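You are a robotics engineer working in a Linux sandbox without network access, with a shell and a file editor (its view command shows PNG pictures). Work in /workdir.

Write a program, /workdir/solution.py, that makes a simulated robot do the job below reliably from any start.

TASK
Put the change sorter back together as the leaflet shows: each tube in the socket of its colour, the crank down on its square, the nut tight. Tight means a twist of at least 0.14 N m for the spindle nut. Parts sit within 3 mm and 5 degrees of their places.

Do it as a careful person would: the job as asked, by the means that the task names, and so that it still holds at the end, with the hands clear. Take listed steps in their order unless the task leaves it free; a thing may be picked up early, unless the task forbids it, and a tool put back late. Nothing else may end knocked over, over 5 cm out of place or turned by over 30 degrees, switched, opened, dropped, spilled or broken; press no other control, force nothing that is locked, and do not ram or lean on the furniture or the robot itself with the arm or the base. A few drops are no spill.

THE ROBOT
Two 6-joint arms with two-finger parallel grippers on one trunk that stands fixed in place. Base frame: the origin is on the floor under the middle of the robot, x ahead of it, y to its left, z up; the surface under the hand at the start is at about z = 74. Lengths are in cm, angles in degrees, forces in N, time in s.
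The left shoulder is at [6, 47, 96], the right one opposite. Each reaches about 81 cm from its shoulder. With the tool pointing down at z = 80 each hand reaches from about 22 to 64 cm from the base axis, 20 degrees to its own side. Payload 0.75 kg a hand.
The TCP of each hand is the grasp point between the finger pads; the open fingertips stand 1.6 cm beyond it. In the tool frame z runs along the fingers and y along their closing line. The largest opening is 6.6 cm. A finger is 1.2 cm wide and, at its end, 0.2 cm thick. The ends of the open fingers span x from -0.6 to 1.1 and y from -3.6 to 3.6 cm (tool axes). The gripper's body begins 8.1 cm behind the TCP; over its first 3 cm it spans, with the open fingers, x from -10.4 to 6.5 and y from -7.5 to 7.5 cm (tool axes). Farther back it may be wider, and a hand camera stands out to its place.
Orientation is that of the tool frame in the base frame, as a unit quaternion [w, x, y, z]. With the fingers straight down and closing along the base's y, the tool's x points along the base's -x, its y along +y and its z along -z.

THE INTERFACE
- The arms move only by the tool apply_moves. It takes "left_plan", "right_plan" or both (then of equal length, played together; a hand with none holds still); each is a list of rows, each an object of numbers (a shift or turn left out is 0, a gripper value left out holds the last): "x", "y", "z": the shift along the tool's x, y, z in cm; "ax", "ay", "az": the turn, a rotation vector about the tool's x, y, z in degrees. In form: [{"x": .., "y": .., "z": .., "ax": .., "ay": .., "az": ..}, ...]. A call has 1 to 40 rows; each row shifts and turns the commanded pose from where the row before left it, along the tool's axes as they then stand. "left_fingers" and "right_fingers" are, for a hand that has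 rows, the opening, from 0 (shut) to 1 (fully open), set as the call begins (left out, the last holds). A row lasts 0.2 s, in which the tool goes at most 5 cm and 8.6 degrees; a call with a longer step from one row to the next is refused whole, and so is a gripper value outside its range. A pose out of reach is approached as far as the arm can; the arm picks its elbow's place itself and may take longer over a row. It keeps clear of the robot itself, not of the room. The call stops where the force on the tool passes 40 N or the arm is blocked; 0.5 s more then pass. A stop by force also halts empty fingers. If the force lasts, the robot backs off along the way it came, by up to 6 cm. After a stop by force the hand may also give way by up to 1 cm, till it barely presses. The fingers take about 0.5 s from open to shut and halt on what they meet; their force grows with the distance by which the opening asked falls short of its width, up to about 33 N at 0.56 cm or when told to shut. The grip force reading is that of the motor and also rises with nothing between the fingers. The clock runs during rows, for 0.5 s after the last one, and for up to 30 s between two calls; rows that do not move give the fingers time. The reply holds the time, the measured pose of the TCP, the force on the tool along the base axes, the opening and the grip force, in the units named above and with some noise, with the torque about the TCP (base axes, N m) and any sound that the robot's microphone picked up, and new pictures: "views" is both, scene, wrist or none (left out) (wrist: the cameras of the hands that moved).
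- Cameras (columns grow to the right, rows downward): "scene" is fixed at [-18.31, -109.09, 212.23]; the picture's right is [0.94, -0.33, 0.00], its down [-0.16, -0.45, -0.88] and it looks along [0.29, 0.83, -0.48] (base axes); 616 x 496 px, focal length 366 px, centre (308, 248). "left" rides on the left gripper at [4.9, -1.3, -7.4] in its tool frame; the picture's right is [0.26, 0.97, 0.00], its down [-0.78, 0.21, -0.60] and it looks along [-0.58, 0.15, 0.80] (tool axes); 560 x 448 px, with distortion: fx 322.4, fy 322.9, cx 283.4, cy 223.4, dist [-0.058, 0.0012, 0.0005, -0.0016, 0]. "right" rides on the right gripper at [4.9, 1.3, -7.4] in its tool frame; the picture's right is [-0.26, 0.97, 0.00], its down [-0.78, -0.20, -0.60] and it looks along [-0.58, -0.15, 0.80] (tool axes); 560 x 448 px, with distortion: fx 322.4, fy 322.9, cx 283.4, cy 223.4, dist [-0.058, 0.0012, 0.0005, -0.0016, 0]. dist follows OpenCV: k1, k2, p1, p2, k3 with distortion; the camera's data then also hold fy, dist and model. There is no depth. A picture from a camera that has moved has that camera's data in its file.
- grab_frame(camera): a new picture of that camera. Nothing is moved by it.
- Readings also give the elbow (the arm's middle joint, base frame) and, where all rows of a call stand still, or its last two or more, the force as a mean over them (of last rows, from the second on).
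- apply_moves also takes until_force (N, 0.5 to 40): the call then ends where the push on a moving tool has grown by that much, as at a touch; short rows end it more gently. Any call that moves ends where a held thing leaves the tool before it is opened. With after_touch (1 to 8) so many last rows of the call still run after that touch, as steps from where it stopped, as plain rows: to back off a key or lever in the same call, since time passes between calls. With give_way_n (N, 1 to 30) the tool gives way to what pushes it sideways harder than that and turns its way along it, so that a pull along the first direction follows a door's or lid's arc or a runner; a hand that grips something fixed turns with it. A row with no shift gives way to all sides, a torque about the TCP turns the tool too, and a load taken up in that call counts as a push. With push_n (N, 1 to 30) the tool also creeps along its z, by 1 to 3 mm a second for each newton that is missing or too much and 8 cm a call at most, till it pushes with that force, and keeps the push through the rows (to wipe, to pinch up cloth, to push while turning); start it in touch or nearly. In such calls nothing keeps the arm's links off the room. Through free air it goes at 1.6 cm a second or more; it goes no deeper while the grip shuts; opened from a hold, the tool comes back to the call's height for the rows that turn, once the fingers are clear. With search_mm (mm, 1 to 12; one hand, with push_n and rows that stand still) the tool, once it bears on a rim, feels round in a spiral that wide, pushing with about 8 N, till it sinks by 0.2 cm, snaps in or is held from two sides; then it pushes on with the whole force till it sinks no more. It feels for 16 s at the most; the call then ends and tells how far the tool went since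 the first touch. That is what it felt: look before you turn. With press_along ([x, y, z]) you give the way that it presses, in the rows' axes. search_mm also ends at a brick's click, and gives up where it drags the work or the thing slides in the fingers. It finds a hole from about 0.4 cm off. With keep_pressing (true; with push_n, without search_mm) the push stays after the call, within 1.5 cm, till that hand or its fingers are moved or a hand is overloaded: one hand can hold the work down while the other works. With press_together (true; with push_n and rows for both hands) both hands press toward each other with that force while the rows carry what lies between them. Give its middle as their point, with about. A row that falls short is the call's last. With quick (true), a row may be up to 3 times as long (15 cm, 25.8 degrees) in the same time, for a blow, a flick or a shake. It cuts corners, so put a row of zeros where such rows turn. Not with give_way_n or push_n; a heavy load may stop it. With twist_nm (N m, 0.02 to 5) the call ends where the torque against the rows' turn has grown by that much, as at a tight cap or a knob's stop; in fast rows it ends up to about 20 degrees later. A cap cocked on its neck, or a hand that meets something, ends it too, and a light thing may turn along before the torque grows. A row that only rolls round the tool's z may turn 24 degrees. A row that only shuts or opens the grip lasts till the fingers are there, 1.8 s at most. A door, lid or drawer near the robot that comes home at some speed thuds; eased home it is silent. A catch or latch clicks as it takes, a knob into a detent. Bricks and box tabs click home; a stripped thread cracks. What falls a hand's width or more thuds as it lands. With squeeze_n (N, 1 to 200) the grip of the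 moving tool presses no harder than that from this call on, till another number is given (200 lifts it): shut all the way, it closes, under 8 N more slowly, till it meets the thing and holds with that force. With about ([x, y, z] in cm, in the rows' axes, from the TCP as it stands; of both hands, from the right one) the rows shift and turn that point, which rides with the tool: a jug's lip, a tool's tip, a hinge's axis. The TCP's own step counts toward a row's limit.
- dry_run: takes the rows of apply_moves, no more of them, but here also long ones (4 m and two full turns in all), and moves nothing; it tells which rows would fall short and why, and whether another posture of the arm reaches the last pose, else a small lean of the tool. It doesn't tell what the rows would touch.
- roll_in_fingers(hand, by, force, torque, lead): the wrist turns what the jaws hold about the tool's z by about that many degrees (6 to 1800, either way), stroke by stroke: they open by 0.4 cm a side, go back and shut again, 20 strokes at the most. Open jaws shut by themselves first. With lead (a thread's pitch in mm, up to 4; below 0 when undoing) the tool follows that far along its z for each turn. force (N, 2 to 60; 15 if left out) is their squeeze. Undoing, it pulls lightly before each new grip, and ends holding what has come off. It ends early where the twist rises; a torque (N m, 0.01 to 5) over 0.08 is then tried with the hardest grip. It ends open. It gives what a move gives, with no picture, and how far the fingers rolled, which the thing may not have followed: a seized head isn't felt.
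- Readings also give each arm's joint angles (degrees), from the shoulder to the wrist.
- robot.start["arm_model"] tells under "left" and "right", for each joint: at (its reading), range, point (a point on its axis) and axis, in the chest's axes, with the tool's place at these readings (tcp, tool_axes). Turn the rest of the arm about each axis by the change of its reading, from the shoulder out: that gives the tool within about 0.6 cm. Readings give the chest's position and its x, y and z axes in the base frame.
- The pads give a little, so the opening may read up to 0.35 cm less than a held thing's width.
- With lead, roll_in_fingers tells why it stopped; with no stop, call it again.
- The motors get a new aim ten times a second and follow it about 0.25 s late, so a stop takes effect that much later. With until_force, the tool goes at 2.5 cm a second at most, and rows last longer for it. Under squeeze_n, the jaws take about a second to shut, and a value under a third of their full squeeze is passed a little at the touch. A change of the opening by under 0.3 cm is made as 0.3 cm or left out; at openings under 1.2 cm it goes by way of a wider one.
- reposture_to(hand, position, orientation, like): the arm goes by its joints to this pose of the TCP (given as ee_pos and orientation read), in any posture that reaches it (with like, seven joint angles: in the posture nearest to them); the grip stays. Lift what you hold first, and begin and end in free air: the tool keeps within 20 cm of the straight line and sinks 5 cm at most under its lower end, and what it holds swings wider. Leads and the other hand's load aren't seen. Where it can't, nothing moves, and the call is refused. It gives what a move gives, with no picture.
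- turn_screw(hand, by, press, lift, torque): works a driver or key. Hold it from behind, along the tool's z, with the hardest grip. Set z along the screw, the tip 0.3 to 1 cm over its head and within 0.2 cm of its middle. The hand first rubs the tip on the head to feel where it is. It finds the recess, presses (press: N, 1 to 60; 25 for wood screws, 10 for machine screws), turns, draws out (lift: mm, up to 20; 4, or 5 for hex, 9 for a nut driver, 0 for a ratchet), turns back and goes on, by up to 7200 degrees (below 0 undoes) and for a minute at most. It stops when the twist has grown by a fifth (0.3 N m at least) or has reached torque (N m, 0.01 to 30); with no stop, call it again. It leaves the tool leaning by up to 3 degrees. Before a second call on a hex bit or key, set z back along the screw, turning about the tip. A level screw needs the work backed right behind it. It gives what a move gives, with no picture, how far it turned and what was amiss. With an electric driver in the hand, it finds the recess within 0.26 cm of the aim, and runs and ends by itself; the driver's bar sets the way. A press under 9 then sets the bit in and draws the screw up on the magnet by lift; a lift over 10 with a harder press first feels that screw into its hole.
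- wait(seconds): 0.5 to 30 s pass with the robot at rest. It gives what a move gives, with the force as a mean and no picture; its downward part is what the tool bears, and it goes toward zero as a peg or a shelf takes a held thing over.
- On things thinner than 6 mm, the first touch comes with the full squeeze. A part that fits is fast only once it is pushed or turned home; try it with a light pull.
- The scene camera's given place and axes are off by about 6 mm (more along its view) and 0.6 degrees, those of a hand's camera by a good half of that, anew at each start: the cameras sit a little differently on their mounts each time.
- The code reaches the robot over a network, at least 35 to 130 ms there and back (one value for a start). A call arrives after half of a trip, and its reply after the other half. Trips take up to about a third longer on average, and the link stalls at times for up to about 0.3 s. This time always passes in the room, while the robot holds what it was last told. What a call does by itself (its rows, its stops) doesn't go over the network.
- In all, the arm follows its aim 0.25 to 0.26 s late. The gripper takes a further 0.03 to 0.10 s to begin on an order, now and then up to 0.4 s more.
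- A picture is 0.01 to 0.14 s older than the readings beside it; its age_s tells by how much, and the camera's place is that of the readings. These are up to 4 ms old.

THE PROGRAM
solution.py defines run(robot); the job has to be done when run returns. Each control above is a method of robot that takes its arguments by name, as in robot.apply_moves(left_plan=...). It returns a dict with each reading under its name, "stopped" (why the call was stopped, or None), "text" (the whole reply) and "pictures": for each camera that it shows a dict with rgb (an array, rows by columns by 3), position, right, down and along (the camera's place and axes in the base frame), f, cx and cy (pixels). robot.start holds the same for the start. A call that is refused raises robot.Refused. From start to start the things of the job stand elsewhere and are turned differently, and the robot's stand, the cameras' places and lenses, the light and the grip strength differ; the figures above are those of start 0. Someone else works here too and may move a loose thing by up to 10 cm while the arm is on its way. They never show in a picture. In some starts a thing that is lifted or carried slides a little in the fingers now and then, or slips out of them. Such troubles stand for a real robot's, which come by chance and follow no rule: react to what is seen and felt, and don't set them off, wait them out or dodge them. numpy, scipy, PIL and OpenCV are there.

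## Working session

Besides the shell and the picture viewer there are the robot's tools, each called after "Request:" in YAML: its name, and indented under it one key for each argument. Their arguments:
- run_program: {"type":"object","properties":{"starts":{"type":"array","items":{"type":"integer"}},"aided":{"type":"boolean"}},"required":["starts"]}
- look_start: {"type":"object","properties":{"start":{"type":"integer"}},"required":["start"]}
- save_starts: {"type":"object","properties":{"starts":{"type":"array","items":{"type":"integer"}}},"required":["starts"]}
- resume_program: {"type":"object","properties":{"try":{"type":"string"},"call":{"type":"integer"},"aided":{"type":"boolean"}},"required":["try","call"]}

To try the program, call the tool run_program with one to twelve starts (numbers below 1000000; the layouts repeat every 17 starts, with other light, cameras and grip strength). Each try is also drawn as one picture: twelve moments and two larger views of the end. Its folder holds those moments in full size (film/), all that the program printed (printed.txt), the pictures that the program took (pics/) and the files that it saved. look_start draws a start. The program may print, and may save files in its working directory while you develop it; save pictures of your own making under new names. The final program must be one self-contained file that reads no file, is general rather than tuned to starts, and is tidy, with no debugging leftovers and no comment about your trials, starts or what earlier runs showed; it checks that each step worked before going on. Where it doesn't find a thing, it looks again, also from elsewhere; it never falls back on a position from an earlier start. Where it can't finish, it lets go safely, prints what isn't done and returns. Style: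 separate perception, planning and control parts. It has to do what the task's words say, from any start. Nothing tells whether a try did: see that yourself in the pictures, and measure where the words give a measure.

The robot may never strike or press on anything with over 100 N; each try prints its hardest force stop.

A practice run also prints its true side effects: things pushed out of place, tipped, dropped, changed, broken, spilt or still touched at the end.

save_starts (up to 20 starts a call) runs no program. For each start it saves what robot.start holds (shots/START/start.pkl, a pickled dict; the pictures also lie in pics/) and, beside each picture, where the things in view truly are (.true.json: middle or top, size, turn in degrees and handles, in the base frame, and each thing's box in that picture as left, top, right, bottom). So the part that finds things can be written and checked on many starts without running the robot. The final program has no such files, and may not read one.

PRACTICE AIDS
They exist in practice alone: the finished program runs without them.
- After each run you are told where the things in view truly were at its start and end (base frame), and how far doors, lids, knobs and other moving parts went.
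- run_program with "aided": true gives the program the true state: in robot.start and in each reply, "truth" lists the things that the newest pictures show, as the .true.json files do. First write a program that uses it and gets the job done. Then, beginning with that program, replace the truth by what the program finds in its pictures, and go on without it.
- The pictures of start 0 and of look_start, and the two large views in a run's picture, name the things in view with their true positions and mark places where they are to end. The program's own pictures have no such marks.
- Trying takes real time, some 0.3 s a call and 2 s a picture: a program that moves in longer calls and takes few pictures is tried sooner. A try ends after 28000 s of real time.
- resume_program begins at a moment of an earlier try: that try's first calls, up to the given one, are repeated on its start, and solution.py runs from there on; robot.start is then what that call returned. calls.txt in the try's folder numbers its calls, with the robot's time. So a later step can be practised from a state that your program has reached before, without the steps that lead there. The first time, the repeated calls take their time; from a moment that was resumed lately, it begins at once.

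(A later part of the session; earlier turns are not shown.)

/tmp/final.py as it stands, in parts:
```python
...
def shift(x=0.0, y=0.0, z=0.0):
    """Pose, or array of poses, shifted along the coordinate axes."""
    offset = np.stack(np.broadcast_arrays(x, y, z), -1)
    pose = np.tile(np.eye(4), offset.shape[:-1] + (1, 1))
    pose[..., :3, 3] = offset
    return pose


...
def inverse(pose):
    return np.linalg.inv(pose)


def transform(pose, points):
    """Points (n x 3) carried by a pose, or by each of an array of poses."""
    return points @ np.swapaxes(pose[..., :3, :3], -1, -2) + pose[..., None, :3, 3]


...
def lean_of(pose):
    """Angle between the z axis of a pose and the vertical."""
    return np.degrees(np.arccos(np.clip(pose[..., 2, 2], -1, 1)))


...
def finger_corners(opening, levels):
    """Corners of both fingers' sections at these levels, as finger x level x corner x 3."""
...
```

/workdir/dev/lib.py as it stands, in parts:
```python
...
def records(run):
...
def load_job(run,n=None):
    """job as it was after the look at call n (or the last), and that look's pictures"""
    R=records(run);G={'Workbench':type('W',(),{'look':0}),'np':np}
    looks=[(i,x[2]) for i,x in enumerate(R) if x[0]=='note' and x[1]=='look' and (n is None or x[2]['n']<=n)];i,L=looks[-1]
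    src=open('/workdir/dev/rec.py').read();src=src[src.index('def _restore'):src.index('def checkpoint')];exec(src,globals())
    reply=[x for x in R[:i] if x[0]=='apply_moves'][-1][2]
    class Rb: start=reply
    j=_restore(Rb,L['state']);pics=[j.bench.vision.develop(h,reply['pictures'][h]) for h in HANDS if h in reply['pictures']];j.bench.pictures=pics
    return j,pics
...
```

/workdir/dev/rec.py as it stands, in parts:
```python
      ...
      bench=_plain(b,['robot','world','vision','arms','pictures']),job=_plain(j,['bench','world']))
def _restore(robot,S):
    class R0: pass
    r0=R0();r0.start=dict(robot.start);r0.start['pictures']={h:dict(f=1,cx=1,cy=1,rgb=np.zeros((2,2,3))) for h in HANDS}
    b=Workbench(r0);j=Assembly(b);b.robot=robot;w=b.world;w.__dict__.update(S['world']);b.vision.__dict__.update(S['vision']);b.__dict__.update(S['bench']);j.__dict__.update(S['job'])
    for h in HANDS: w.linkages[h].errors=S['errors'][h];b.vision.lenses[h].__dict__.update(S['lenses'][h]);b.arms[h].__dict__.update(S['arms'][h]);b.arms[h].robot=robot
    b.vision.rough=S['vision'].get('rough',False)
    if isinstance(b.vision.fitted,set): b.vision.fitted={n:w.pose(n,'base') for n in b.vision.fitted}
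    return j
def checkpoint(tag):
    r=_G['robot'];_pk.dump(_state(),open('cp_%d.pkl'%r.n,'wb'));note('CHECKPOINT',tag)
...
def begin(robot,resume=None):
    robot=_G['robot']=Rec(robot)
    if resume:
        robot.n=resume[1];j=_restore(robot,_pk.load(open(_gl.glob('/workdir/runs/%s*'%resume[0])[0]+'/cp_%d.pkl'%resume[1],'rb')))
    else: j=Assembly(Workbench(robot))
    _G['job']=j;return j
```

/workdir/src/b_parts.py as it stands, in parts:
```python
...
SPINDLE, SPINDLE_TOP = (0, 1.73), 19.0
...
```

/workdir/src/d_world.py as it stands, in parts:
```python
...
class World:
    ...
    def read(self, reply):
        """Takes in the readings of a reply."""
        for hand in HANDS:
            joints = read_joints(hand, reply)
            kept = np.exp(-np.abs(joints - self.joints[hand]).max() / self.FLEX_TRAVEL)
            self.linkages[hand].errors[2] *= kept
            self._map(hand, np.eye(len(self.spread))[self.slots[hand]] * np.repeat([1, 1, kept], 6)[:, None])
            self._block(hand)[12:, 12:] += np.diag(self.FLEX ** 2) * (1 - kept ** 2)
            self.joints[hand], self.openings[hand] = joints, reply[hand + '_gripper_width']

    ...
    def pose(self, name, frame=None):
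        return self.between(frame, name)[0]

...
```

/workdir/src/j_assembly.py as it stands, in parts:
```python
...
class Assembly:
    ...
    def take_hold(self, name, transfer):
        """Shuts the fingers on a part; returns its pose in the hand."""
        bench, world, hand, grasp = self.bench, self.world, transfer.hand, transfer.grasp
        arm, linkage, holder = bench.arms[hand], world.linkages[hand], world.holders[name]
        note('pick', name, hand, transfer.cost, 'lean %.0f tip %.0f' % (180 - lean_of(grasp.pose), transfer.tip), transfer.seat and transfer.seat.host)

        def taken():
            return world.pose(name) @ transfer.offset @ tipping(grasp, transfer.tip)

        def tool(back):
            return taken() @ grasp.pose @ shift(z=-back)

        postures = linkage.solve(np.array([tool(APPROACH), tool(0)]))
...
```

```bash
cd /workdir; diff runs/045_start352/solution.py runs/056_start364/solution.py | head -400
```

```text
275c275
< def fan(frame, leans, width, opening, depth):
---
> def fan(frame, leans, width, opening, depth, cost=2.0):
277c277,278
<     return [Grasp(frame @ turn('y', lean) @ turn('z', way) @ DOWN @ shift(-0.2 * depth, 0, -depth), width, opening, 2)
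---
>     pad = DOWN @ shift(-0.2 * depth, 0, -depth)
>     return [Grasp(frame @ turn('y', lean) @ turn('z', way) @ pad, width, opening, cost)
301,302c302
<     farthest = pinches((0, 0, TUBE_HEIGHT - 0.4), 0, 2 * radius, 2 * radius + 2.2, 1.15, 4, 65)
<     grasps += [grasp for grasp in farthest if lean_of(grasp.pose @ DOWN) > 50]
---
>     grasps += pinches((0, 0, TUBE_HEIGHT - 0.4), 0, 2 * radius, 2 * radius + 2.2, 1.15, 4, 65)
308a309,310
>     spares += [grasp for level in (2.5, 5.0) for grasp in
>                fan(shift(z=level) @ turn('z', 90), range(45, 136, 15), 2 * radius, 2 * radius + 1.0, 1.4, 7)]
353,357c355,359
<     spout = [Box((-1.53, 1.53), (-7.44, -7.16), (0, 1.34), RED),
<              Box((-1.43, 1.43), (-7.34, -5.0), (0, 0.3), RED, 0)]
<     spout += [Box((side * 1.26, side * 1.53), (-7.44, -5.0), (0, 1.34), RED) for side in (-1, 1)]
<     shape = Shape(0.3, Ring((0, 0), 4.915, 5.25, (0, 3.8), CREAM, 0.04),
<                   Ring((0, 0), 0.476, 5.0, (0, BOWL_FLOOR), CREAM, 0),
---
>     spout = [Box((-1.53, 1.53), (-7.44, -7.16), (0.06, 1.34), RED),
>              Box((-1.48, 1.48), (-7.39, -5.0), (0, 0.3), RED, 0)]
>     spout += [Box((side * 1.26, side * 1.53), (-7.44, -5.0), (0.06, 1.34), RED) for side in (-1, 1)]
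>     shape = Shape(0.3, Ring((0, 0), 4.915, 5.25, (0.06, 3.8), CREAM, 0.04),
>                   Ring((0, 0), 0.476, 5.21, (0, BOWL_FLOOR), CREAM, 0),
362c364,365
<     marks = [Marks(SATURATION, lip, lip * [0, 0.5, 0.3], np.array([0, 0, 1]))]
---
>     marks = [Marks(SATURATION, lip, lip * [0, 0.5, 0.3], np.array([0, 0, 1])),
>              Marks(SATURATION, lip * [0.8, 0.9, 0], lip * [0.8, 0.6, 0], np.array([0, 0, -1]))]
403a407
> HUB_SQUARE = Shape(0.1, Box((-0.9, 0.9), (-0.9, 0.9), (HUB_TOP, SQUARE_TOP), STEEL))
412,413c416,418
< # tilt: how far its near side is dipped to find the way in; swing: how far it is turned to and fro.
< Ledge = namedtuple('Ledge', 'height corners tilt swing', defaults=[[(0, 0)], 0, 0])
---
> # tilt: how far its near side is dipped to find the way in; swing: how far it is turned aside at first;
> # lead: how far beyond its place it is set down; draw: how far short of it the hand then aims.
> Ledge = namedtuple('Ledge', 'height corners tilt swing lead draw', defaults=[[(0, 0)], 0, 0, 0.17, 0.2])
426c431
<     'shield': Seat('base', shift(0, SLOT_Y, PLATE_TOP), 180, [Ledge(POST_TOP - PLATE_TOP, SHIELD_ENDS, 5)], 1.0),
---
>     'shield': Seat('base', shift(0, SLOT_Y, PLATE_TOP), 180, [Ledge(POST_TOP - PLATE_TOP, SHIELD_ENDS, 5)], 1.7),
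433c438
<     'crank': Seat('disc', shift(z=HUB_TOP), 90, [Ledge(SQUARE_TOP - HUB_TOP, SQUARE, -5)]),
---
>     'crank': Seat('disc', shift(z=HUB_TOP), 90, [Ledge(SQUARE_TOP - HUB_TOP, SQUARE, -6, 0.9, 0.11, 0.5)]),
972a978,984
>     def unsettle(self, share):
>         """Doubts the arms' errors and the base's place anew, by this share of the doubt at the start."""
>         for hand in HANDS:
>             self._block(hand)[:6, :6] += np.diag(share * self.OFFSETS) ** 2
>         self.loosen('table', covariance((0, 0, 0.3 * share), 0))
>         self.loosen('base', on_table(share, 3 * share))
> 
1001,1003c1013,1015
<     def take_in(self, hand, name, sighting):
<         """Takes in a sighting by a hand's camera, trusting it no more than the models deserve."""
<         share = np.linalg.inv(np.eye(6) + sighting.information @ self.MODEL_ERROR)
---
>     def take_in(self, hand, name, sighting, error=MODEL_ERROR):
>         """Takes in a sighting by a hand's camera, which may be off by an error of this covariance."""
>         share = np.linalg.inv(np.eye(6) + sighting.information @ error)
1024a1037,1044
> def bearing_error(shape, pose):
>     """Covariance of a sighting of a body at this pose in a camera's frame, of which only the bearing is trusted."""
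>     middle, error = shift(*shape.centre), covariance(0.05, 3)
>     sight = inverse(pose @ middle)[:3, 3]
>     error[:3, :3] += np.outer(sight, sight) * 0.03 ** 2
>     return adjoint(middle) @ error @ adjoint(middle).T
> 
> 
1171,1173c1191,1194
<                 if fit.worth > 0.7 and abs(self.room(transform(fit.pose, self.part.shape.edges[:, :3]))) < 0.5]
<         self.leads = [fit.pose for fit in fits[:3]]
<         self.focus = transform(fits[0].pose, self.part.shape.centre[None])[0] if fits else self.origin
---
>                 if fit.worth > 0.4 and abs(self.room(transform(fit.pose, self.part.shape.edges[:, :3]))) < 0.5]
>         self.leads, self.focus = [fit.pose for fit in fits[:3]], self.origin
>         if fits and fits[0].worth > self.random.uniform(0.2, 0.8):
>             self.focus = transform(fits[0].pose, self.part.shape.centre[None])[0]
1179a1201,1202
>     ROUGH_LOOKS = 7
> 
1187a1211,1212
>         self.first_looks = []
>         self.rough = True       # whether the cameras may still be so far off that an outline is easily mistaken
1236a1262,1265
>     def take_in(self, picture, name, seen):
>         error = bearing_error(PARTS[name].shape, seen.pose) if self.rough else World.MODEL_ERROR
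>         self.world.take_in(picture.hand, name, seen, error)
> 
1255c1284
<             world.take_in(picture.hand, name, seen)
---
>             self.take_in(picture, name, seen)
1258a1288,1302
>     def find_square(self, picture):
>         """Finds how the disc is turned on the spindle, by its square; tells if the picture leaves no doubt."""
>         world, camera = self.world, picture.hand + ' camera'
>         pose, spread = world.pose('disc', camera), world.doubt('disc', camera) + covariance(0.06, (0.3, 0.3, 2))
>         others = self.others(picture, 'disc', pose)
>         sightings = [fit_outline(HUB_SQUARE, guess, guess, spread, picture, others)
>                      for guess in pose @ turn('z', np.arange(-45, 45, 6))]
>         turns = [(seen.edges, yaw_of(inverse(pose) @ seen.pose)) for seen in sightings if seen and seen.shown > 0.6]
>         edges, angle = max(turns, default=(0, 0))
>         note('square', picture.hand, edges, angle, max([e for e, a in turns if abs(wrap(a - angle, 90)) > 7], default=0))
>         if edges < 0.5 or any(other > edges - 0.12 for other, yaw in turns if abs(wrap(yaw - angle, 90)) > 7):
>             return False
>         world.poses['disc'] = world.poses['disc'] @ turn('z', angle)
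>         return True
> 
1310c1354
<         world.take_in(picture.hand, name, seen)
---
>         self.take_in(picture, name, seen)
1353a1398,1411
>     def get_bearings(self, reply, pictures):
>         """Reads the pictures of one of the first looks; after the last, all of them again and in full trust."""
>         for picture in pictures:
>             self.calibrate(picture)
>         self.first_looks.append((reply, pictures))
>         seen = self.update(pictures)
>         if len(self.first_looks) == self.ROUGH_LOOKS:
>             self.rough, self.misses = False, dict.fromkeys(PARTS, 0)
>             while self.first_looks:
>                 reply, pictures = self.first_looks.pop(0)
>                 self.world.read(reply)
>                 seen = self.update(pictures)
>         return seen
> 
1369a1428
> NEAR_VIEW = ViewStyle((15, 21), (25, 50), True)
1376c1435
< # transfer: the hand and its grasp on a post; places: the poses that the base goes through; blockers: parts in its way.
---
> # transfer: the hand and its grasp on a post; places: the poses that the base takes; blockers: the parts in its way.
1582c1641
<     spots = np.concatenate(equivalents(free_spots(part, obstacles, random)[:count, None], 30))
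---
>     spots = equivalents(free_spots(part, obstacles, random)[:count, None], 30).reshape(-1, 4, 4)
1631,1633c1690,1706
< def facing_to_spare(pose):
<     """How many degrees farther the base could face away before the arms fail to reach past its tower."""
<     return abs(wrap(yaw_of(pose) - 90)) - np.interp(pose[0, 3], [30, 42, 50, 58], [-60, 0, 48, 72])
---
> def ease_of_seats(pose):
>     """How easily the arms reach the seats of a base at this pose: below 0 if it is too far off or faces away."""
>     facing = abs(wrap(yaw_of(pose) - 90)) - np.interp(pose[0, 3], [30, 42, 50, 58], [-60, 0, 48, 72])
>     return min(facing / 15, (58.5 - pose[0, 3]) / 4)
> 
> 
> def ease_of_rider(linkages, part, pose, obstacles):
>     """The same measure for a part that lies on the base, with its pose and the obstacles in the base's frame."""
>     grasps = []
>     for grasp in (*part.grasps, *part.righting.grasps):
>         tools, balls = equivalents(pose, part.symmetry) @ grasp.pose, hand_balls(grasp.opening)
>         room = obstacles.clearance(transform(tools, balls[:, :3]), balls[:, 3])
>         grasps += [grasp._replace(pose=tool) for tool in tools[room > 0.12]]
> 
>     def ease(base):
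>         costs = [station_costs(linkage, grasps, base[None], LIFT).min() for linkage in linkages if grasps]
>         return min(ease_of_seats(base) + 0.5, 2 - min(costs, default=np.inf) / 4)
1634a1708
>     return ease
1636,1637c1710,1712
< def dragged(pose, post, step):
<     """The poses of the base as a post is drawn along by such steps, until it is well within reach; or None."""
---
> 
> def dragged(pose, post, step, ease):
>     """The poses of the base as a post is drawn along by such steps, until the ease reaches 1; or None."""
1639c1714
<     while facing_to_spare(places[-1]) < 15:
---
>     while ease(places[-1]) < 1:
1648,1650c1723,1733
< def plan_drag(linkages, pose, loose, obstacles):
<     """The best way to draw the base within reach by a post; loose holds the poses of parts that could make way."""
<     shape, drags = PARTS['base'].shape, [Drag(NO_TRANSFER, None, [])]
---
> def plan_drag(linkages, pose, ease, load, loose, obstacles):
>     """The best way to draw the base within reach by a post.
> 
>     load holds the bodies that go along, in the base's frame, and loose, by name, those that could make way.
>     """
>     def is_in_way(body):
>         gaps = Obstacles(0, [body]).clearance(transform(places, rim), 0)
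>         return gaps.min() < min(gaps[0], 1.5) - 0.3
> 
>     rim = PARTS['base'].shape.samples[PARTS['base'].shape.samples[:, 2] < POST_TOP]
>     drags = [Drag(NO_TRANSFER, None, [])]
1652,1653c1735,1736
<         places = dragged(pose, post, turn('z', heading)[:3, 0])
<         if places is None:
---
>         places = dragged(pose, post, turn('z', heading)[:3, 0], ease)
>         if places is None or any(map(is_in_way, obstacles.bodies)):
1655,1660c1738,1739
<         swept = transform(places, shape.samples[shape.samples[:, 2] < POST_TOP])
<         if Obstacles(0, obstacles.bodies).clearance(swept, 0).min() < 1.2:
<             continue
<         bodies = {name: (PARTS[name].shape, place) for name, place in loose.items()}
<         blockers = [name for name, body in bodies.items() if Obstacles(0, [body]).clearance(swept, 0).min() < 1.2]
<         staying = [*obstacles.bodies, *(body for name, body in bodies.items() if name not in blockers)]
---
>         blockers = [name for name, body in loose.items() if is_in_way(body)]
>         staying = [*obstacles.bodies, *(body for name, body in loose.items() if name not in blockers)]
1664c1743
<                 around = Obstacles(obstacles.table, [*staying, (shape, place)])
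---
>                 around = Obstacles(obstacles.table, [*staying, *((shape, place @ local) for shape, local in load)])
1675,1676c1754,1755
<     def gateways(joints):
<         """Postures in the open that are easily reached from this one."""
---
>     def exits(joints, *steps):
>         """Postures in the open that are reached from this one by such steps up, inward and back along the tool."""
1680c1759
<                                           for up, back, draw in product((0, 3, 7, 12, 18, 26), (0, 7, 16), (0, 6))]))
---
>                                           for up, back, draw in product(*steps)]))
1685a1765,1768
>     def gateways(joints):
>         return (exits(joints, (0, 3, 7, 12, 18, 26), (0, 7, 16), (0, 6))
>                 or exits(joints, range(0, 13, 2), np.arange(0, 8, 1.5), range(0, 9, 2))[:10])
> 
1871c1954
<     CALIBRATION_LOOKS, SURVEY_VIEWS = 8, 36
---
>     SURVEY_VIEWS = 36
1879c1962
<         self.looks, self.pictures = 0, []
---
>         self.pictures = []
1924,1927c2007,2008
<         self.looks += 1
<         if self.looks <= self.CALIBRATION_LOOKS:
<             for picture in self.pictures:
<                 self.vision.calibrate(picture)
---
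>         if self.vision.rough:
>             return self.vision.get_bearings(reply, self.pictures)
2021c2102
<     def survey(self, least_views=0):
---
>     def survey(self):
2028c2109
<             if count >= least_views and not self.missing():
---
>             if not (self.vision.rough or self.missing()):
2125,2128c2206,2208
<     # The way onto a ledge: the share of the lead, the height over it, the share of the tilt, the press in N.
<     LANDING = [(1, 0.2, 1, 0), (1, 0, 1, 0), (0.3, -0.05, 1, 0.4), (-0.3, -0.1, 1, 0.7),
<                (-1.2, -0.15, 1, 0.9), (-0.6, -0.2, 0.5, 0.9), (0, -0.3, 0, 0.8)]
<     LEAD = 0.17
---
>     # The way past a ledge: the share of its lead (or draw), the height over it, the share of its tilt, the press in N.
>     LANDING = [(1, 0.2, 1, 0), (1, 0, 1, 0), (0.3, -0.05, 1, 0.4), (-0.3, -0.1, 1, 0.7), (-0.7, -0.1, 1, 0.7),
>                (-1, -0.1, 1, 0.7), (-1, -0.15, 1, 0.8), (-0.5, -0.2, 0.5, 0.8), (0, -0.3, 0, 0.8)]
2183,2184c2263,2265
<             def tool(lead, rise, tilt):
<                 swing = lead * ledge.swing * (-1) ** attempt
---
>             def tool(share, rise, tilt):
>                 lead = share * (ledge.lead if share > 0 else ledge.draw)
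>                 swing = lead / ledge.lead * ledge.swing * (-1) ** attempt
2186c2267
<                 aside = twist_pose(np.r_[lead * self.LEAD * outward, np.radians(turning)])
---
>                 aside = twist_pose(np.r_[lead * outward, np.radians(turning)])
2450c2531
<     ATTEMPTS = 14
---
>     ATTEMPTS, TRIES_TO_A_GRASP = 16, 3
2460c2541
<         self.bench.survey(least_views=6)
---
>         self.bench.survey()
2657,2658c2738,2744
<     def face_base(self):
<         """Draws the base nearer and round if it faces away, with its sockets out of reach."""
---
>     def load(self):
>         """The base and the parts on it, by name, as bodies in its frame."""
>         return {name: (PARTS[name].shape, self.world.pose(name, 'base')) for name in self.world.parts()
>                 if 'base' in (name, self.world.holders[name])}
> 
>     def move_base(self, ease):
>         """Draws the base nearer and round if this measure of its pose is below 0."""
2661a2748,2751
>                 bench.survey()
>                 note('facing', world.pose('base')[:2, 3], yaw_of(world.pose('base')), ease(world.pose('base')))
>                 if ease(world.pose('base')) > 0:
>                     return
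2665,2670c2755,2758
<                 note('facing', world.pose('base')[:2, 3], yaw_of(world.pose('base')), facing_to_spare(world.pose('base')))
<                 if facing_to_spare(world.pose('base')) > 0:
<                     return
<                 loose = {name: world.pose(name) for name in SEATS if name != 'shield'}
<                 drag = plan_drag(world.linkages.values(), world.pose('base'), loose,
<                                  bench.obstacles(without=['base', *loose]))
---
>                 load = self.load()
>                 loose = {name: (PARTS[name].shape, world.pose(name)) for name in SEATS if name not in (*load, 'shield')}
>                 drag = plan_drag(world.linkages.values(), world.pose('base'), ease, load.values(), loose,
>                                  bench.obstacles(without=[*load, *loose]))
2681a2770,2802
>     def bring_within_reach(self, name):
>         """Looks again at a part that offers no grasp and, if it lies on the base, moves the base for it."""
>         bench, world, part = self.bench, self.world, PARTS[name]
>         if not bench.inspect('left' if world.pose(name)[1, 3] > 0 else 'right', name):
>             return
>         middle = transform(world.pose(name, 'base'), part.shape.centre[None])[0]
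>         if (np.abs(middle) < PARTS['base'].shape.high).all() and 'rail' not in bench.vision.fitted:
>             world.hand_over(name, 'base', 0)
>             others = Obstacles(0, [body for other, body in self.load().items() if other != name])
>             self.move_base(ease_of_rider(world.linkages.values(), part, world.pose(name, 'base'), others))
> 
>     def find_square(self):
>         """Looks how the disc stands, since it turns freely on the spindle."""
>         bench, world = self.bench, self.world
>         points = transform(world.pose('disc'), HUB_SQUARE.samples)
>         hands = sorted(HANDS, key=lambda hand: np.linalg.norm(world.pose(hand)[:3, 3] - points[0]))
>         for hand, may_stay in zip([*hands[:1], *hands], (True, False, False)):
>             if bench.view(hand, points, np.ones(len(points)), NEAR_VIEW._replace(may_stay=may_stay)):
>                 bench.look(hand)
>                 if bench.vision.find_square(bench.pictures[0]):
>                     return
> 
>     def refit_tubes(self):
>         """Sets in again any tube that has been knocked in its socket, for as long as the rail is not on."""
>         bench, vision = self.bench, self.bench.vision
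>         for name in TUBES:
>             if (name in vision.fitted and 'rail' not in vision.fitted and vision.misses[name]
>                     and not any(bench.inspect(hand, name) for hand in HANDS) and vision.misses[name] > 1):
>                 print(f'The {name} is no longer in its place.')
>                 del vision.fitted[name]
>                 vision.lose(name)
>                 self.fit(name)
> 
2684c2805
<         bench, world, seat = self.bench, self.world, SEATS[name]
---
>         bench, world, seat, tries = self.bench, self.world, SEATS[name], 0
2686a2808,2809
>                 if not any(map(bench.held, HANDS)):
>                     self.refit_tubes()
2693a2817,2818
>                 if name in TUBES:
>                     self.move_base(ease_of_seats)
2694a2820,2821
>                     if name == 'crank':
>                         self.find_square()
2697,2699c2824,2826
<                         bench.inspect('left' if world.pose(name)[1, 3] > 0 else 'right', name)
<                         raise Trouble('there is no grasp for it')
<                     seat = transfer.seat
---
>                         self.bring_within_reach(name)
>                         raise Trouble('there was no grasp for it')
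>                     seat, tries = transfer.seat, 0
2703c2830,2833
<                 self.deliver(name, seat)
---
>                 if tries:
>                     world.unsettle(0.3)
>                 tries += 1
>                 self.deliver(name, seat if tries <= self.TRIES_TO_A_GRASP else self.parking(name))
2742c2872
<             self.face_base()
---
>             self.move_base(ease_of_seats)
2787c2917
<     return dict(world=_plain(w,['linkages']),errors={h:w.linkages[h].errors for h in HANDS},vision=_plain(b.vision,['world','lenses','log','searches']),
---
>     return dict(world=_plain(w,['linkages']),errors={h:w.linkages[h].errors for h in HANDS},vision=_plain(b.vision,['world','lenses','log','searches','first_looks']),
2794a2925
>     b.vision.rough=S['vision'].get('rough',False)
2812c2943
< # dev: full job with made-up drops for start numbers 100..299; goes on after a tube, shield or rail fails
---
> # dev: full job; made-up drops for start numbers 100..299; resumes
2844c2975
< RESUME={332:('038_start332',307,['nut'],[])}
---
> RESUME={108:('050_start108',329,['bowl']),111:('050_start111',288,['bowl']),110:('050_start110',200,['rail'])}
2848c2979
<             r,n,todo,lost=RESUME[_S];_drops.clear()
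---
>             r,n,todo=RESUME[_S];_drops.clear();_skip.update(['quarter tube'] if _S==111 else [])
2851a2983
>             if j.bench.vision.searches: j.bench.look('right')
2854d2985
<                 j.bench.vision.fitted['crank']=j.bench.vision.fitted['crank']@turn('z',30);j.centre_crank()
```

```bash
cd /workdir; grep -H "station nut" runs/04[15]*/log.txt; sed -n '/CHECKPOINT done crank/,$p' runs/056_start367/log.txt | grep -v "stroke True"
```

```text
runs/041_start340/log.txt:282  636 station nut base left 6.59 180
runs/041_start340/log.txt:300  685 station nut base left 6.04 180
runs/041_start342/log.txt:267  560 station nut base right 9.31 155
runs/041_start342/log.txt:283  601 station nut base right 9.18 180
runs/041_start343/log.txt:315  683 station nut table right 0.60 0.00
runs/041_start343/log.txt:334  752 station nut base left 16.28 100
runs/041_start343/log.txt:358  803 station nut base left 13.42 100
runs/041_start344/log.txt:253  558 station nut base right 14.00 105
runs/041_start344/log.txt:271  607 station nut base right 13.06 105
runs/041_start345/log.txt:315  668 station nut base right 13.00 110
runs/041_start345/log.txt:334  721 station nut base right 12.20 110
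runs/041_start347/log.txt:251  606 station nut base left 14.80 100
runs/041_start347/log.txt:270  659 station nut base left 12.38 110
runs/041_start348/log.txt:253  537 station nut base right 18.23 70
runs/041_start348/log.txt:272  587 station nut base right 17.17 70
runs/041_start349/log.txt:279  625 station nut base right 15.04 90
runs/041_start349/log.txt:298  672 station nut base left 13.44 95
runs/041_start350/log.txt:275  629 station nut base left 17.16 80
runs/041_start350/log.txt:294  678 station nut base left 16.04 80
runs/041_start351/log.txt:316  694 station nut base right 16.96 70
runs/041_start351/log.txt:334  736 station nut base left 18.73 65
runs/045_start352/log.txt:306  741 station nut base left 14.19 95
runs/045_start352/log.txt:359  837 station nut base left 13.60 95
runs/045_start353/log.txt:318  749 station nut table right 0.77 0.00
runs/045_start353/log.txt:336  816 station nut base left 12.78 110
runs/045_start353/log.txt:354  860 station nut base left 11.67 115
runs/045_start354/log.txt:285  644 station nut base right 18.94 80
runs/045_start354/log.txt:303  688 station nut base right 18.43 85
runs/045_start355/log.txt:288  650 station nut table right 0.74 0.00
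runs/045_start355/log.txt:306  716 station nut base left 12.42 100
runs/045_start355/log.txt:324  759 station nut base left 13.90 100
runs/045_start357/log.txt:287  644 station nut base left 7.16 180
runs/045_start357/log.txt:311  702 station nut base left 5.90 180
runs/045_start358/log.txt:385 1042 station nut base left 17.44 85
runs/045_start358/log.txt:404 1089 station nut base left 15.97 75
runs/045_start359/log.txt:317  708 station nut base right 9.43 160
runs/045_start359/log.txt:334  750 station nut base right 9.00 180
runs/045_start360/log.txt:284  645 station nut table right 0.51 0.00
runs/045_start360/log.txt:303  713 station nut base left 16.38 95
runs/045_start360/log.txt:321  754 station nut base left 13.43 100
runs/045_start361/log.txt:265  629 station nut base right 12.90 105
runs/045_start361/log.txt:282  673 station nut base right 12.18 105
255  826 CHECKPOINT done crank
255  826 pick nut right 19.54 lean 40 tip 0 base
263  872 grip nut 2.63 2.80 [-0.15 0.00 -0.10 | -0.0 0.0 0.0]
265  875 station nut base right 19.37 80
270  902 CHECKPOINT hover nut
272  907 aimed nut [0.05 -0.00 1.09 | -0.3 0.0 0.2]
274  911 landed nut 0 [0.04 -0.03 0.03 | -0.1 -0.9 -0.2] -0.40 True
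275  916 home nut [0.04 -0.03 0.03 | -0.2 -0.2 -0.2]
279  925 pulled [-0.00 0.03 0.00 | 1.5 1.1 -79.9] False
283  934 released nut True [0.01 -0.01 -0.03 | 0.5 0.4 0.0] True
283  934 station nut base left 16.43 80
315 1043 strokes True 0.64 []
338 1114 strokes True 0.52 []
363 1187 strokes True 0.40 []
390 1264 strokes True 0.25 []
416 1341 strokes True 0.12 []
423 1358 missed nut 3.26
428 1368 missed nut 3.17
433 1377 missed nut 3.19
436 1382 trouble the fingers miss the nut
440 1388 station nut base left 16.57 80
469 1463 missed nut 3.17
474 1472 missed nut 3.19
483 1492 strokes True 0.02 []
485 1496 missed nut 3.16
490 1506 missed nut 3.19
495 1515 missed nut 3.18
498 1519 trouble the fingers miss the nut
502 1526 station nut base right 15.93 90
518 1585 strokes False 0.02 []
525 1596 twists [ 0.07  0.06  0.03  0.03  0.02  0.02 -0.01] 0.00
528 1603 centre -0.04
529 1605 twists [0.28] 0.03
532 1609 strokes False 0.01 [0.28]
533 1612 centre 0.02
534 1613 twists [0.23] 0.03
537 1617 strokes False 0.01 [0.28 0.23]
538 1621 CHECKPOINT done nut
538 1621 crank turned -16.66
538 1621 station crank base left 1.09 0.00
548 1656 crank 18.00 14.83
550 1659 crank 13.50 12.42
552 1662 crank 11.41 10.44
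562 1690 UNDONE []
```

```bash
cd /workdir; cat > dev/t_nut.py <<'E'
from lib import *
# usage: t_nut.py run first last : lowest fingertip point over the crank's top, at each call
run,a,b=sys.argv[1],int(sys.argv[2]),int(sys.argv[3])
R=records(run);n=0;src=open('/workdir/dev/rec.py').read();exec(src[src.index('def _restore'):src.index('def checkpoint')])
hand=[l.split()[5] for l in open(glob.glob('/workdir/runs/%s*'%run)[0]+'/log.txt') if ' station nut base' in l and int(l.split()[0])<=a][-1]
j=None
for x in R[1:]:
    if x[0]=='note':
        if x[1]=='look' and a-15<x[2]['n']<=b:
            class Rb: start=last
            j=_restore(Rb,x[2]['state'])
        continue
    n+=1;last=x[2]
    if a<=n<=b and j:
        w=j.world;w.read(last);T=inverse(w.pose('base')@shift(*SPINDLE,17.53))@w.pose(hand)
        tips=transform(T,finger_corners(last[hand+'_gripper_width'],np.array([1.62]))[:,0].reshape(-1,3)).reshape(2,-1,3)
        kw={k:v for k,v in x[1].items() if 'plan' not in k}
        print(n,'%.0f'%last['clock'],'rows',len(x[1].get(hand+'_plan',[])),'open %.2f'%last[hand+'_gripper_width'],'low',tips[...,2].min(1),'mid',tips.mean((0,1))[:2],'lean %.0f'%(180-lean_of(T)),'nut %.2f'%(w.pose('nut','base')[2,3]-17.53),'F',last[hand+'_force'],kw)
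E
python3 dev/t_nut.py 056_start364 405 475
```

```text
405 1302 rows 1 open 4.21 low [0.33 0.29] mid [-0.21  0.09] lean 35 nut 0.37 F [2.7, -5.9, 0.6] {'views': 'wrist'}
406 1304 rows 3 open 4.21 low [0.32 0.29] mid [-0.26  0.06] lean 35 nut 0.33 F [-0.3, 0.8, -1.1] {}
407 1306 rows 3 open 2.76 low [0.46 0.45] mid [ 0.02 -0.07] lean 35 nut 0.33 F [2.0, -3.1, -0.4] {'left_fingers': 0.0, 'squeeze_n': 3}
408 1310 rows 14 open 2.70 low [0.3  0.31] mid [ 0.04 -0.01] lean 35 nut 0.33 F [-6.6, 6.4, -0.4] {}
409 1312 rows 3 open 4.20 low [0.24 0.27] mid [-0.02 -0.07] lean 34 nut 0.33 F [-1.8, 1.7, 0.1] {'left_fingers': 0.6363636363636365}
410 1316 rows 15 open 4.20 low [0.45 0.38] mid [-0.36  0.1 ] lean 34 nut 0.33 F [-1.0, 2.7, -1.4] {}
411 1317 rows 3 open 4.20 low [0.55 0.55] mid [0.03 0.27] lean 35 nut 0.33 F [2.9, -5.1, 0.2] {}
412 1320 rows 3 open 2.76 low [0.39 0.39] mid [0.04 0.23] lean 35 nut 0.33 F [1.8, -3.2, -0.2] {'left_fingers': 0.0, 'squeeze_n': 3}
413 1323 rows 14 open 2.74 low [0.4  0.41] mid [0.28 0.09] lean 35 nut 0.33 F [-4.8, 4.8, -0.1] {}
414 1326 rows 3 open 4.14 low [0.36 0.38] mid [0.25 0.04] lean 35 nut 0.33 F [-1.8, 1.5, -0.4] {'left_fingers': 0.6363636363636365}
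415 1330 rows 15 open 4.14 low [0.54 0.55] mid [-0.08  0.31] lean 35 nut 0.33 F [1.5, -1.6, 0.1] {}
416 1330 rows 1 open 4.14 low [0.54 0.54] mid [-0.09  0.3 ] lean 35 nut 0.33 F [1.5, -1.2, -0.1] {'views': 'wrist'}
417 1334 rows 3 open 2.79 low [0.44 0.45] mid [0.04 0.19] lean 35 nut 0.30 F [3.2, -3.5, 0.0] {'left_fingers': 0.0, 'squeeze_n': 3}
418 1338 rows 14 open 2.74 low [0.31 0.3 ] mid [0.15 0.03] lean 34 nut 0.30 F [-4.4, 2.6, -0.4] {}
419 1340 rows 3 open 4.14 low [0.28 0.27] mid [ 0.09 -0.  ] lean 34 nut 0.30 F [-2.3, 2.2, -0.2] {'left_fingers': 0.6363636363636365}
420 1344 rows 15 open 4.14 low [0.38 0.33] mid [-0.23  0.15] lean 35 nut 0.30 F [1.1, -1.0, 0.6] {}
421 1345 rows 3 open 4.14 low [0.38 0.37] mid [-0.07  0.07] lean 35 nut 0.30 F [-1.7, 1.7, 0.5] {}
422 1348 rows 3 open 2.79 low [0.47 0.47] mid [0.05 0.01] lean 35 nut 0.30 F [0.5, -1.9, 2.1] {'left_fingers': 0.0, 'squeeze_n': 3}
423 1351 rows 14 open 2.74 low [0.26 0.26] mid [0.29 0.1 ] lean 34 nut 0.30 F [-5.1, 4.7, 0.2] {}
424 1353 rows 3 open 4.14 low [0.25 0.25] mid [0.27 0.03] lean 34 nut 0.30 F [-1.9, 2.2, -0.5] {'left_fingers': 0.6363636363636365}
425 1357 rows 15 open 4.14 low [0.26 0.23] mid [-0.24  0.07] lean 35 nut 0.30 F [1.2, -1.8, 0.6] {}
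426 1358 rows 1 open 4.14 low [0.27 0.23] mid [-0.26  0.07] lean 35 nut 0.30 F [1.3, -1.8, 0.2] {'views': 'wrist'}
427 1360 rows 3 open 4.14 low [0.25 0.19] mid [-0.31  0.13] lean 35 nut 0.32 F [0.9, -2.3, 1.8] {}
428 1362 rows 3 open 2.79 low [0.25 0.22] mid [ 0.03 -0.13] lean 35 nut 0.32 F [-0.7, 1.4, 0.2] {'left_fingers': 0.0, 'squeeze_n': 3}
429 1366 rows 14 open 2.79 low [0.26 0.27] mid [0.23 0.11] lean 34 nut 0.32 F [-3.4, 3.4, 0.1] {}
430 1368 rows 3 open 4.17 low [0.25 0.26] mid [0.2  0.07] lean 34 nut 0.32 F [-2.8, 2.5, -0.2] {'left_fingers': 0.6363636363636365}
431 1372 rows 15 open 4.19 low [0.19 0.12] mid [-0.32  0.23] lean 35 nut 0.32 F [-0.6, 2.0, -1.2] {}
432 1373 rows 3 open 4.19 low [0.39 0.36] mid [-0.23  0.23] lean 35 nut 0.32 F [2.5, -4.6, 1.2] {}
433 1376 rows 3 open 2.74 low [0.37 0.36] mid [ 0.03 -0.01] lean 35 nut 0.32 F [1.8, -1.9, 0.4] {'left_fingers': 0.0, 'squeeze_n': 3}
434 1379 rows 14 open 2.79 low [0.25 0.25] mid [0.   0.02] lean 34 nut 0.32 F [-6.4, 6.6, -0.7] {}
435 1381 rows 3 open 4.19 low [0.24 0.26] mid [-0.01 -0.03] lean 34 nut 0.32 F [-1.2, 0.2, -0.8] {'left_fingers': 0.6363636363636365}
436 1385 rows 15 open 4.19 low [0.22 0.19] mid [-0.25  0.22] lean 35 nut 0.32 F [1.7, -1.5, 0.7] {}
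437 1386 rows 1 open 4.19 low [0.22 0.17] mid [-0.3  0.2] lean 35 nut 0.32 F [-0.8, 0.9, -0.3] {'views': 'wrist'}
438 1388 rows 3 open 4.19 low [-0.27 -0.36] mid [-0.28 -0.25] lean 34 nut 0.30 F [5.0, -7.1, -0.6] {}
439 1390 rows 3 open 4.19 low [-0.36 -0.44] mid [-0.17 -0.28] lean 34 nut 0.30 F [3.7, -6.2, -0.5] {}
440 1391 rows 3 open 4.19 low [-0.33 -0.37] mid [-0.1  -0.29] lean 34 nut 0.30 F [4.4, -6.9, -1.0] {}
441 1392 rows 3 open 4.19 low [-0.26 -0.32] mid [-0.12 -0.31] lean 34 nut 0.30 F [3.8, -7.1, 0.7] {}
442 1394 rows 3 open 4.19 low [-0.08 -0.1 ] mid [-0.06 -0.29] lean 34 nut 0.30 F [4.4, -6.4, 0.6] {}
443 1395 rows 3 open 4.19 low [-0.   -0.01] mid [-0.15 -0.29] lean 34 nut 0.30 F [5.5, -5.7, 0.6] {}
444 1396 rows 3 open 4.19 low [0.14 0.15] mid [ 0.2  -0.15] lean 34 nut 0.30 F [-4.7, 3.8, 0.4] {}
445 1398 rows 3 open 4.19 low [0.15 0.16] mid [ 0.21 -0.13] lean 34 nut 0.30 F [-4.5, 3.8, 0.2] {'left_fingers': 0.6363636363636365}
446 1401 rows 13 open 4.19 low [0.11 0.06] mid [-0.24  0.03] lean 34 nut 0.30 F [3.1, -4.7, -0.3] {}
447 1403 rows 3 open 4.19 low [0.31 0.26] mid [-0.21  0.17] lean 35 nut 0.30 F [3.5, -4.3, 0.7] {}
448 1405 rows 3 open 2.67 low [0.31 0.29] mid [-0.01  0.02] lean 35 nut 0.30 F [2.5, -4.2, 0.0] {'left_fingers': 0.0, 'squeeze_n': 18}
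449 1406 rows 3 open 2.67 low [0.31 0.29] mid [0.01 0.  ] lean 35 nut 0.30 F [7.3, -10.6, 0.3] {}
450 1408 rows 3 open 2.72 low [0.27 0.26] mid [-0.    0.01] lean 35 nut 0.30 F [4.7, -6.4, 0.0] {}
451 1409 rows 3 open 2.72 low [0.27 0.25] mid [-0.02 -0.09] lean 34 nut 0.30 F [4.0, -6.4, 2.1] {}
452 1410 rows 3 open 2.67 low [0.25 0.22] mid [-0.07 -0.1 ] lean 34 nut 0.30 F [1.9, -4.2, 1.4] {}
453 1412 rows 3 open 2.65 low [0.26 0.25] mid [-0.04 -0.05] lean 34 nut 0.30 F [3.7, -6.1, 1.7] {}
454 1414 rows 3 open 2.69 low [0.27 0.26] mid [-0.18 -0.18] lean 34 nut 0.30 F [0.4, -1.1, 2.0] {}
455 1415 rows 3 open 2.65 low [0.26 0.26] mid [-0.23  0.19] lean 33 nut 0.30 F [-11.3, 12.4, 3.4] {}
456 1418 rows 3 open 4.24 low [0.27 0.28] mid [-0.26  0.15] lean 33 nut 0.30 F [1.2, 0.4, 0.5] {'left_fingers': 0.6363636363636365}
457 1421 rows 13 open 4.24 low [0.25 0.18] mid [-0.35  0.13] lean 35 nut 0.30 F [0.4, -0.6, 0.5] {}
458 1422 rows 1 open 4.24 low [0.24 0.17] mid [-0.34  0.12] lean 35 nut 0.30 F [0.5, -0.9, 0.5] {'views': 'wrist'}
459 1424 rows 3 open 4.24 low [-0.01 -0.03] mid [-0.   -0.04] lean 35 nut 0.29 F [2.8, -4.5, 0.5] {}
460 1426 rows 3 open 3.11 low [-0.05 -0.07] mid [-0.01 -0.04] lean 35 nut 0.29 F [1.1, -2.3, -0.2] {'left_fingers': 0.0, 'squeeze_n': 20}
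461 1428 rows 3 open 4.21 low [-0.05 -0.07] mid [-0.03 -0.04] lean 35 nut 0.29 F [1.6, -3.1, 0.1] {'left_fingers': 0.6363636363636365}
462 1430 rows 7 open 4.21 low [1.66 1.62] mid [0.01 0.06] lean 35 nut 0.29 F [2.7, -3.2, 1.1] {}
463 1431 rows 1 open 4.21 low [1.63 1.58] mid [-0.    0.05] lean 35 nut 0.29 F [3.1, -3.5, 1.1] {'views': 'wrist'}
464 1433 rows 3 open 4.21 low [ 0.   -0.06] mid [-0.27 -0.05] lean 34 nut 0.28 F [0.1, -0.7, -0.9] {}
465 1435 rows 3 open 3.14 low [ 0.   -0.04] mid [-0.11 -0.17] lean 35 nut 0.28 F [0.9, -0.1, 0.5] {'left_fingers': 0.0, 'squeeze_n': 20}
466 1436 rows 3 open 4.23 low [ 0.05 -0.02] mid [-0.15 -0.14] lean 35 nut 0.28 F [0.6, -0.7, -0.8] {'left_fingers': 0.6363636363636365}
467 1438 rows 7 open 4.23 low [2.   1.96] mid [-0.27  0.17] lean 35 nut 0.28 F [3.2, -4.4, 0.7] {}
468 1440 rows 1 open 4.23 low [1.95 1.92] mid [-0.25  0.17] lean 35 nut 0.28 F [3.0, -4.3, 1.7] {'views': 'wrist'}
469 1442 rows 3 open 4.23 low [ 0.04 -0.03] mid [-0.19  0.06] lean 34 nut 0.29 F [-1.5, 2.3, -0.3] {}
470 1444 rows 3 open 3.09 low [0.12 0.08] mid [-0.04  0.16] lean 35 nut 0.29 F [-1.0, 1.8, -0.2] {'left_fingers': 0.0, 'squeeze_n': 20}
471 1445 rows 3 open 4.20 low [0.15 0.1 ] mid [-0.04  0.19] lean 35 nut 0.29 F [0.6, -1.6, 0.3] {'left_fingers': 0.6363636363636365}
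472 1448 rows 7 open 4.20 low [1.89 1.85] mid [-0.18  0.13] lean 35 nut 0.29 F [-0.8, 1.4, -0.5] {}
473 1449 rows 1 open 4.20 low [1.89 1.84] mid [-0.23  0.12] lean 34 nut 0.29 F [-2.9, 4.3, -0.9] {'views': 'wrist'}
474 1450 rows 1 open 4.20 low [1.9  1.85] mid [-0.22  0.12] lean 35 nut 0.29 F [-2.6, 3.1, -1.5] {}
475 1452 rows 3 open 5.19 low [1.95 1.89] mid [-0.2   0.17] lean 35 nut 0.29 F [1.5, -0.1, 1.1] {'left_fingers': 0.787878787878788}
```

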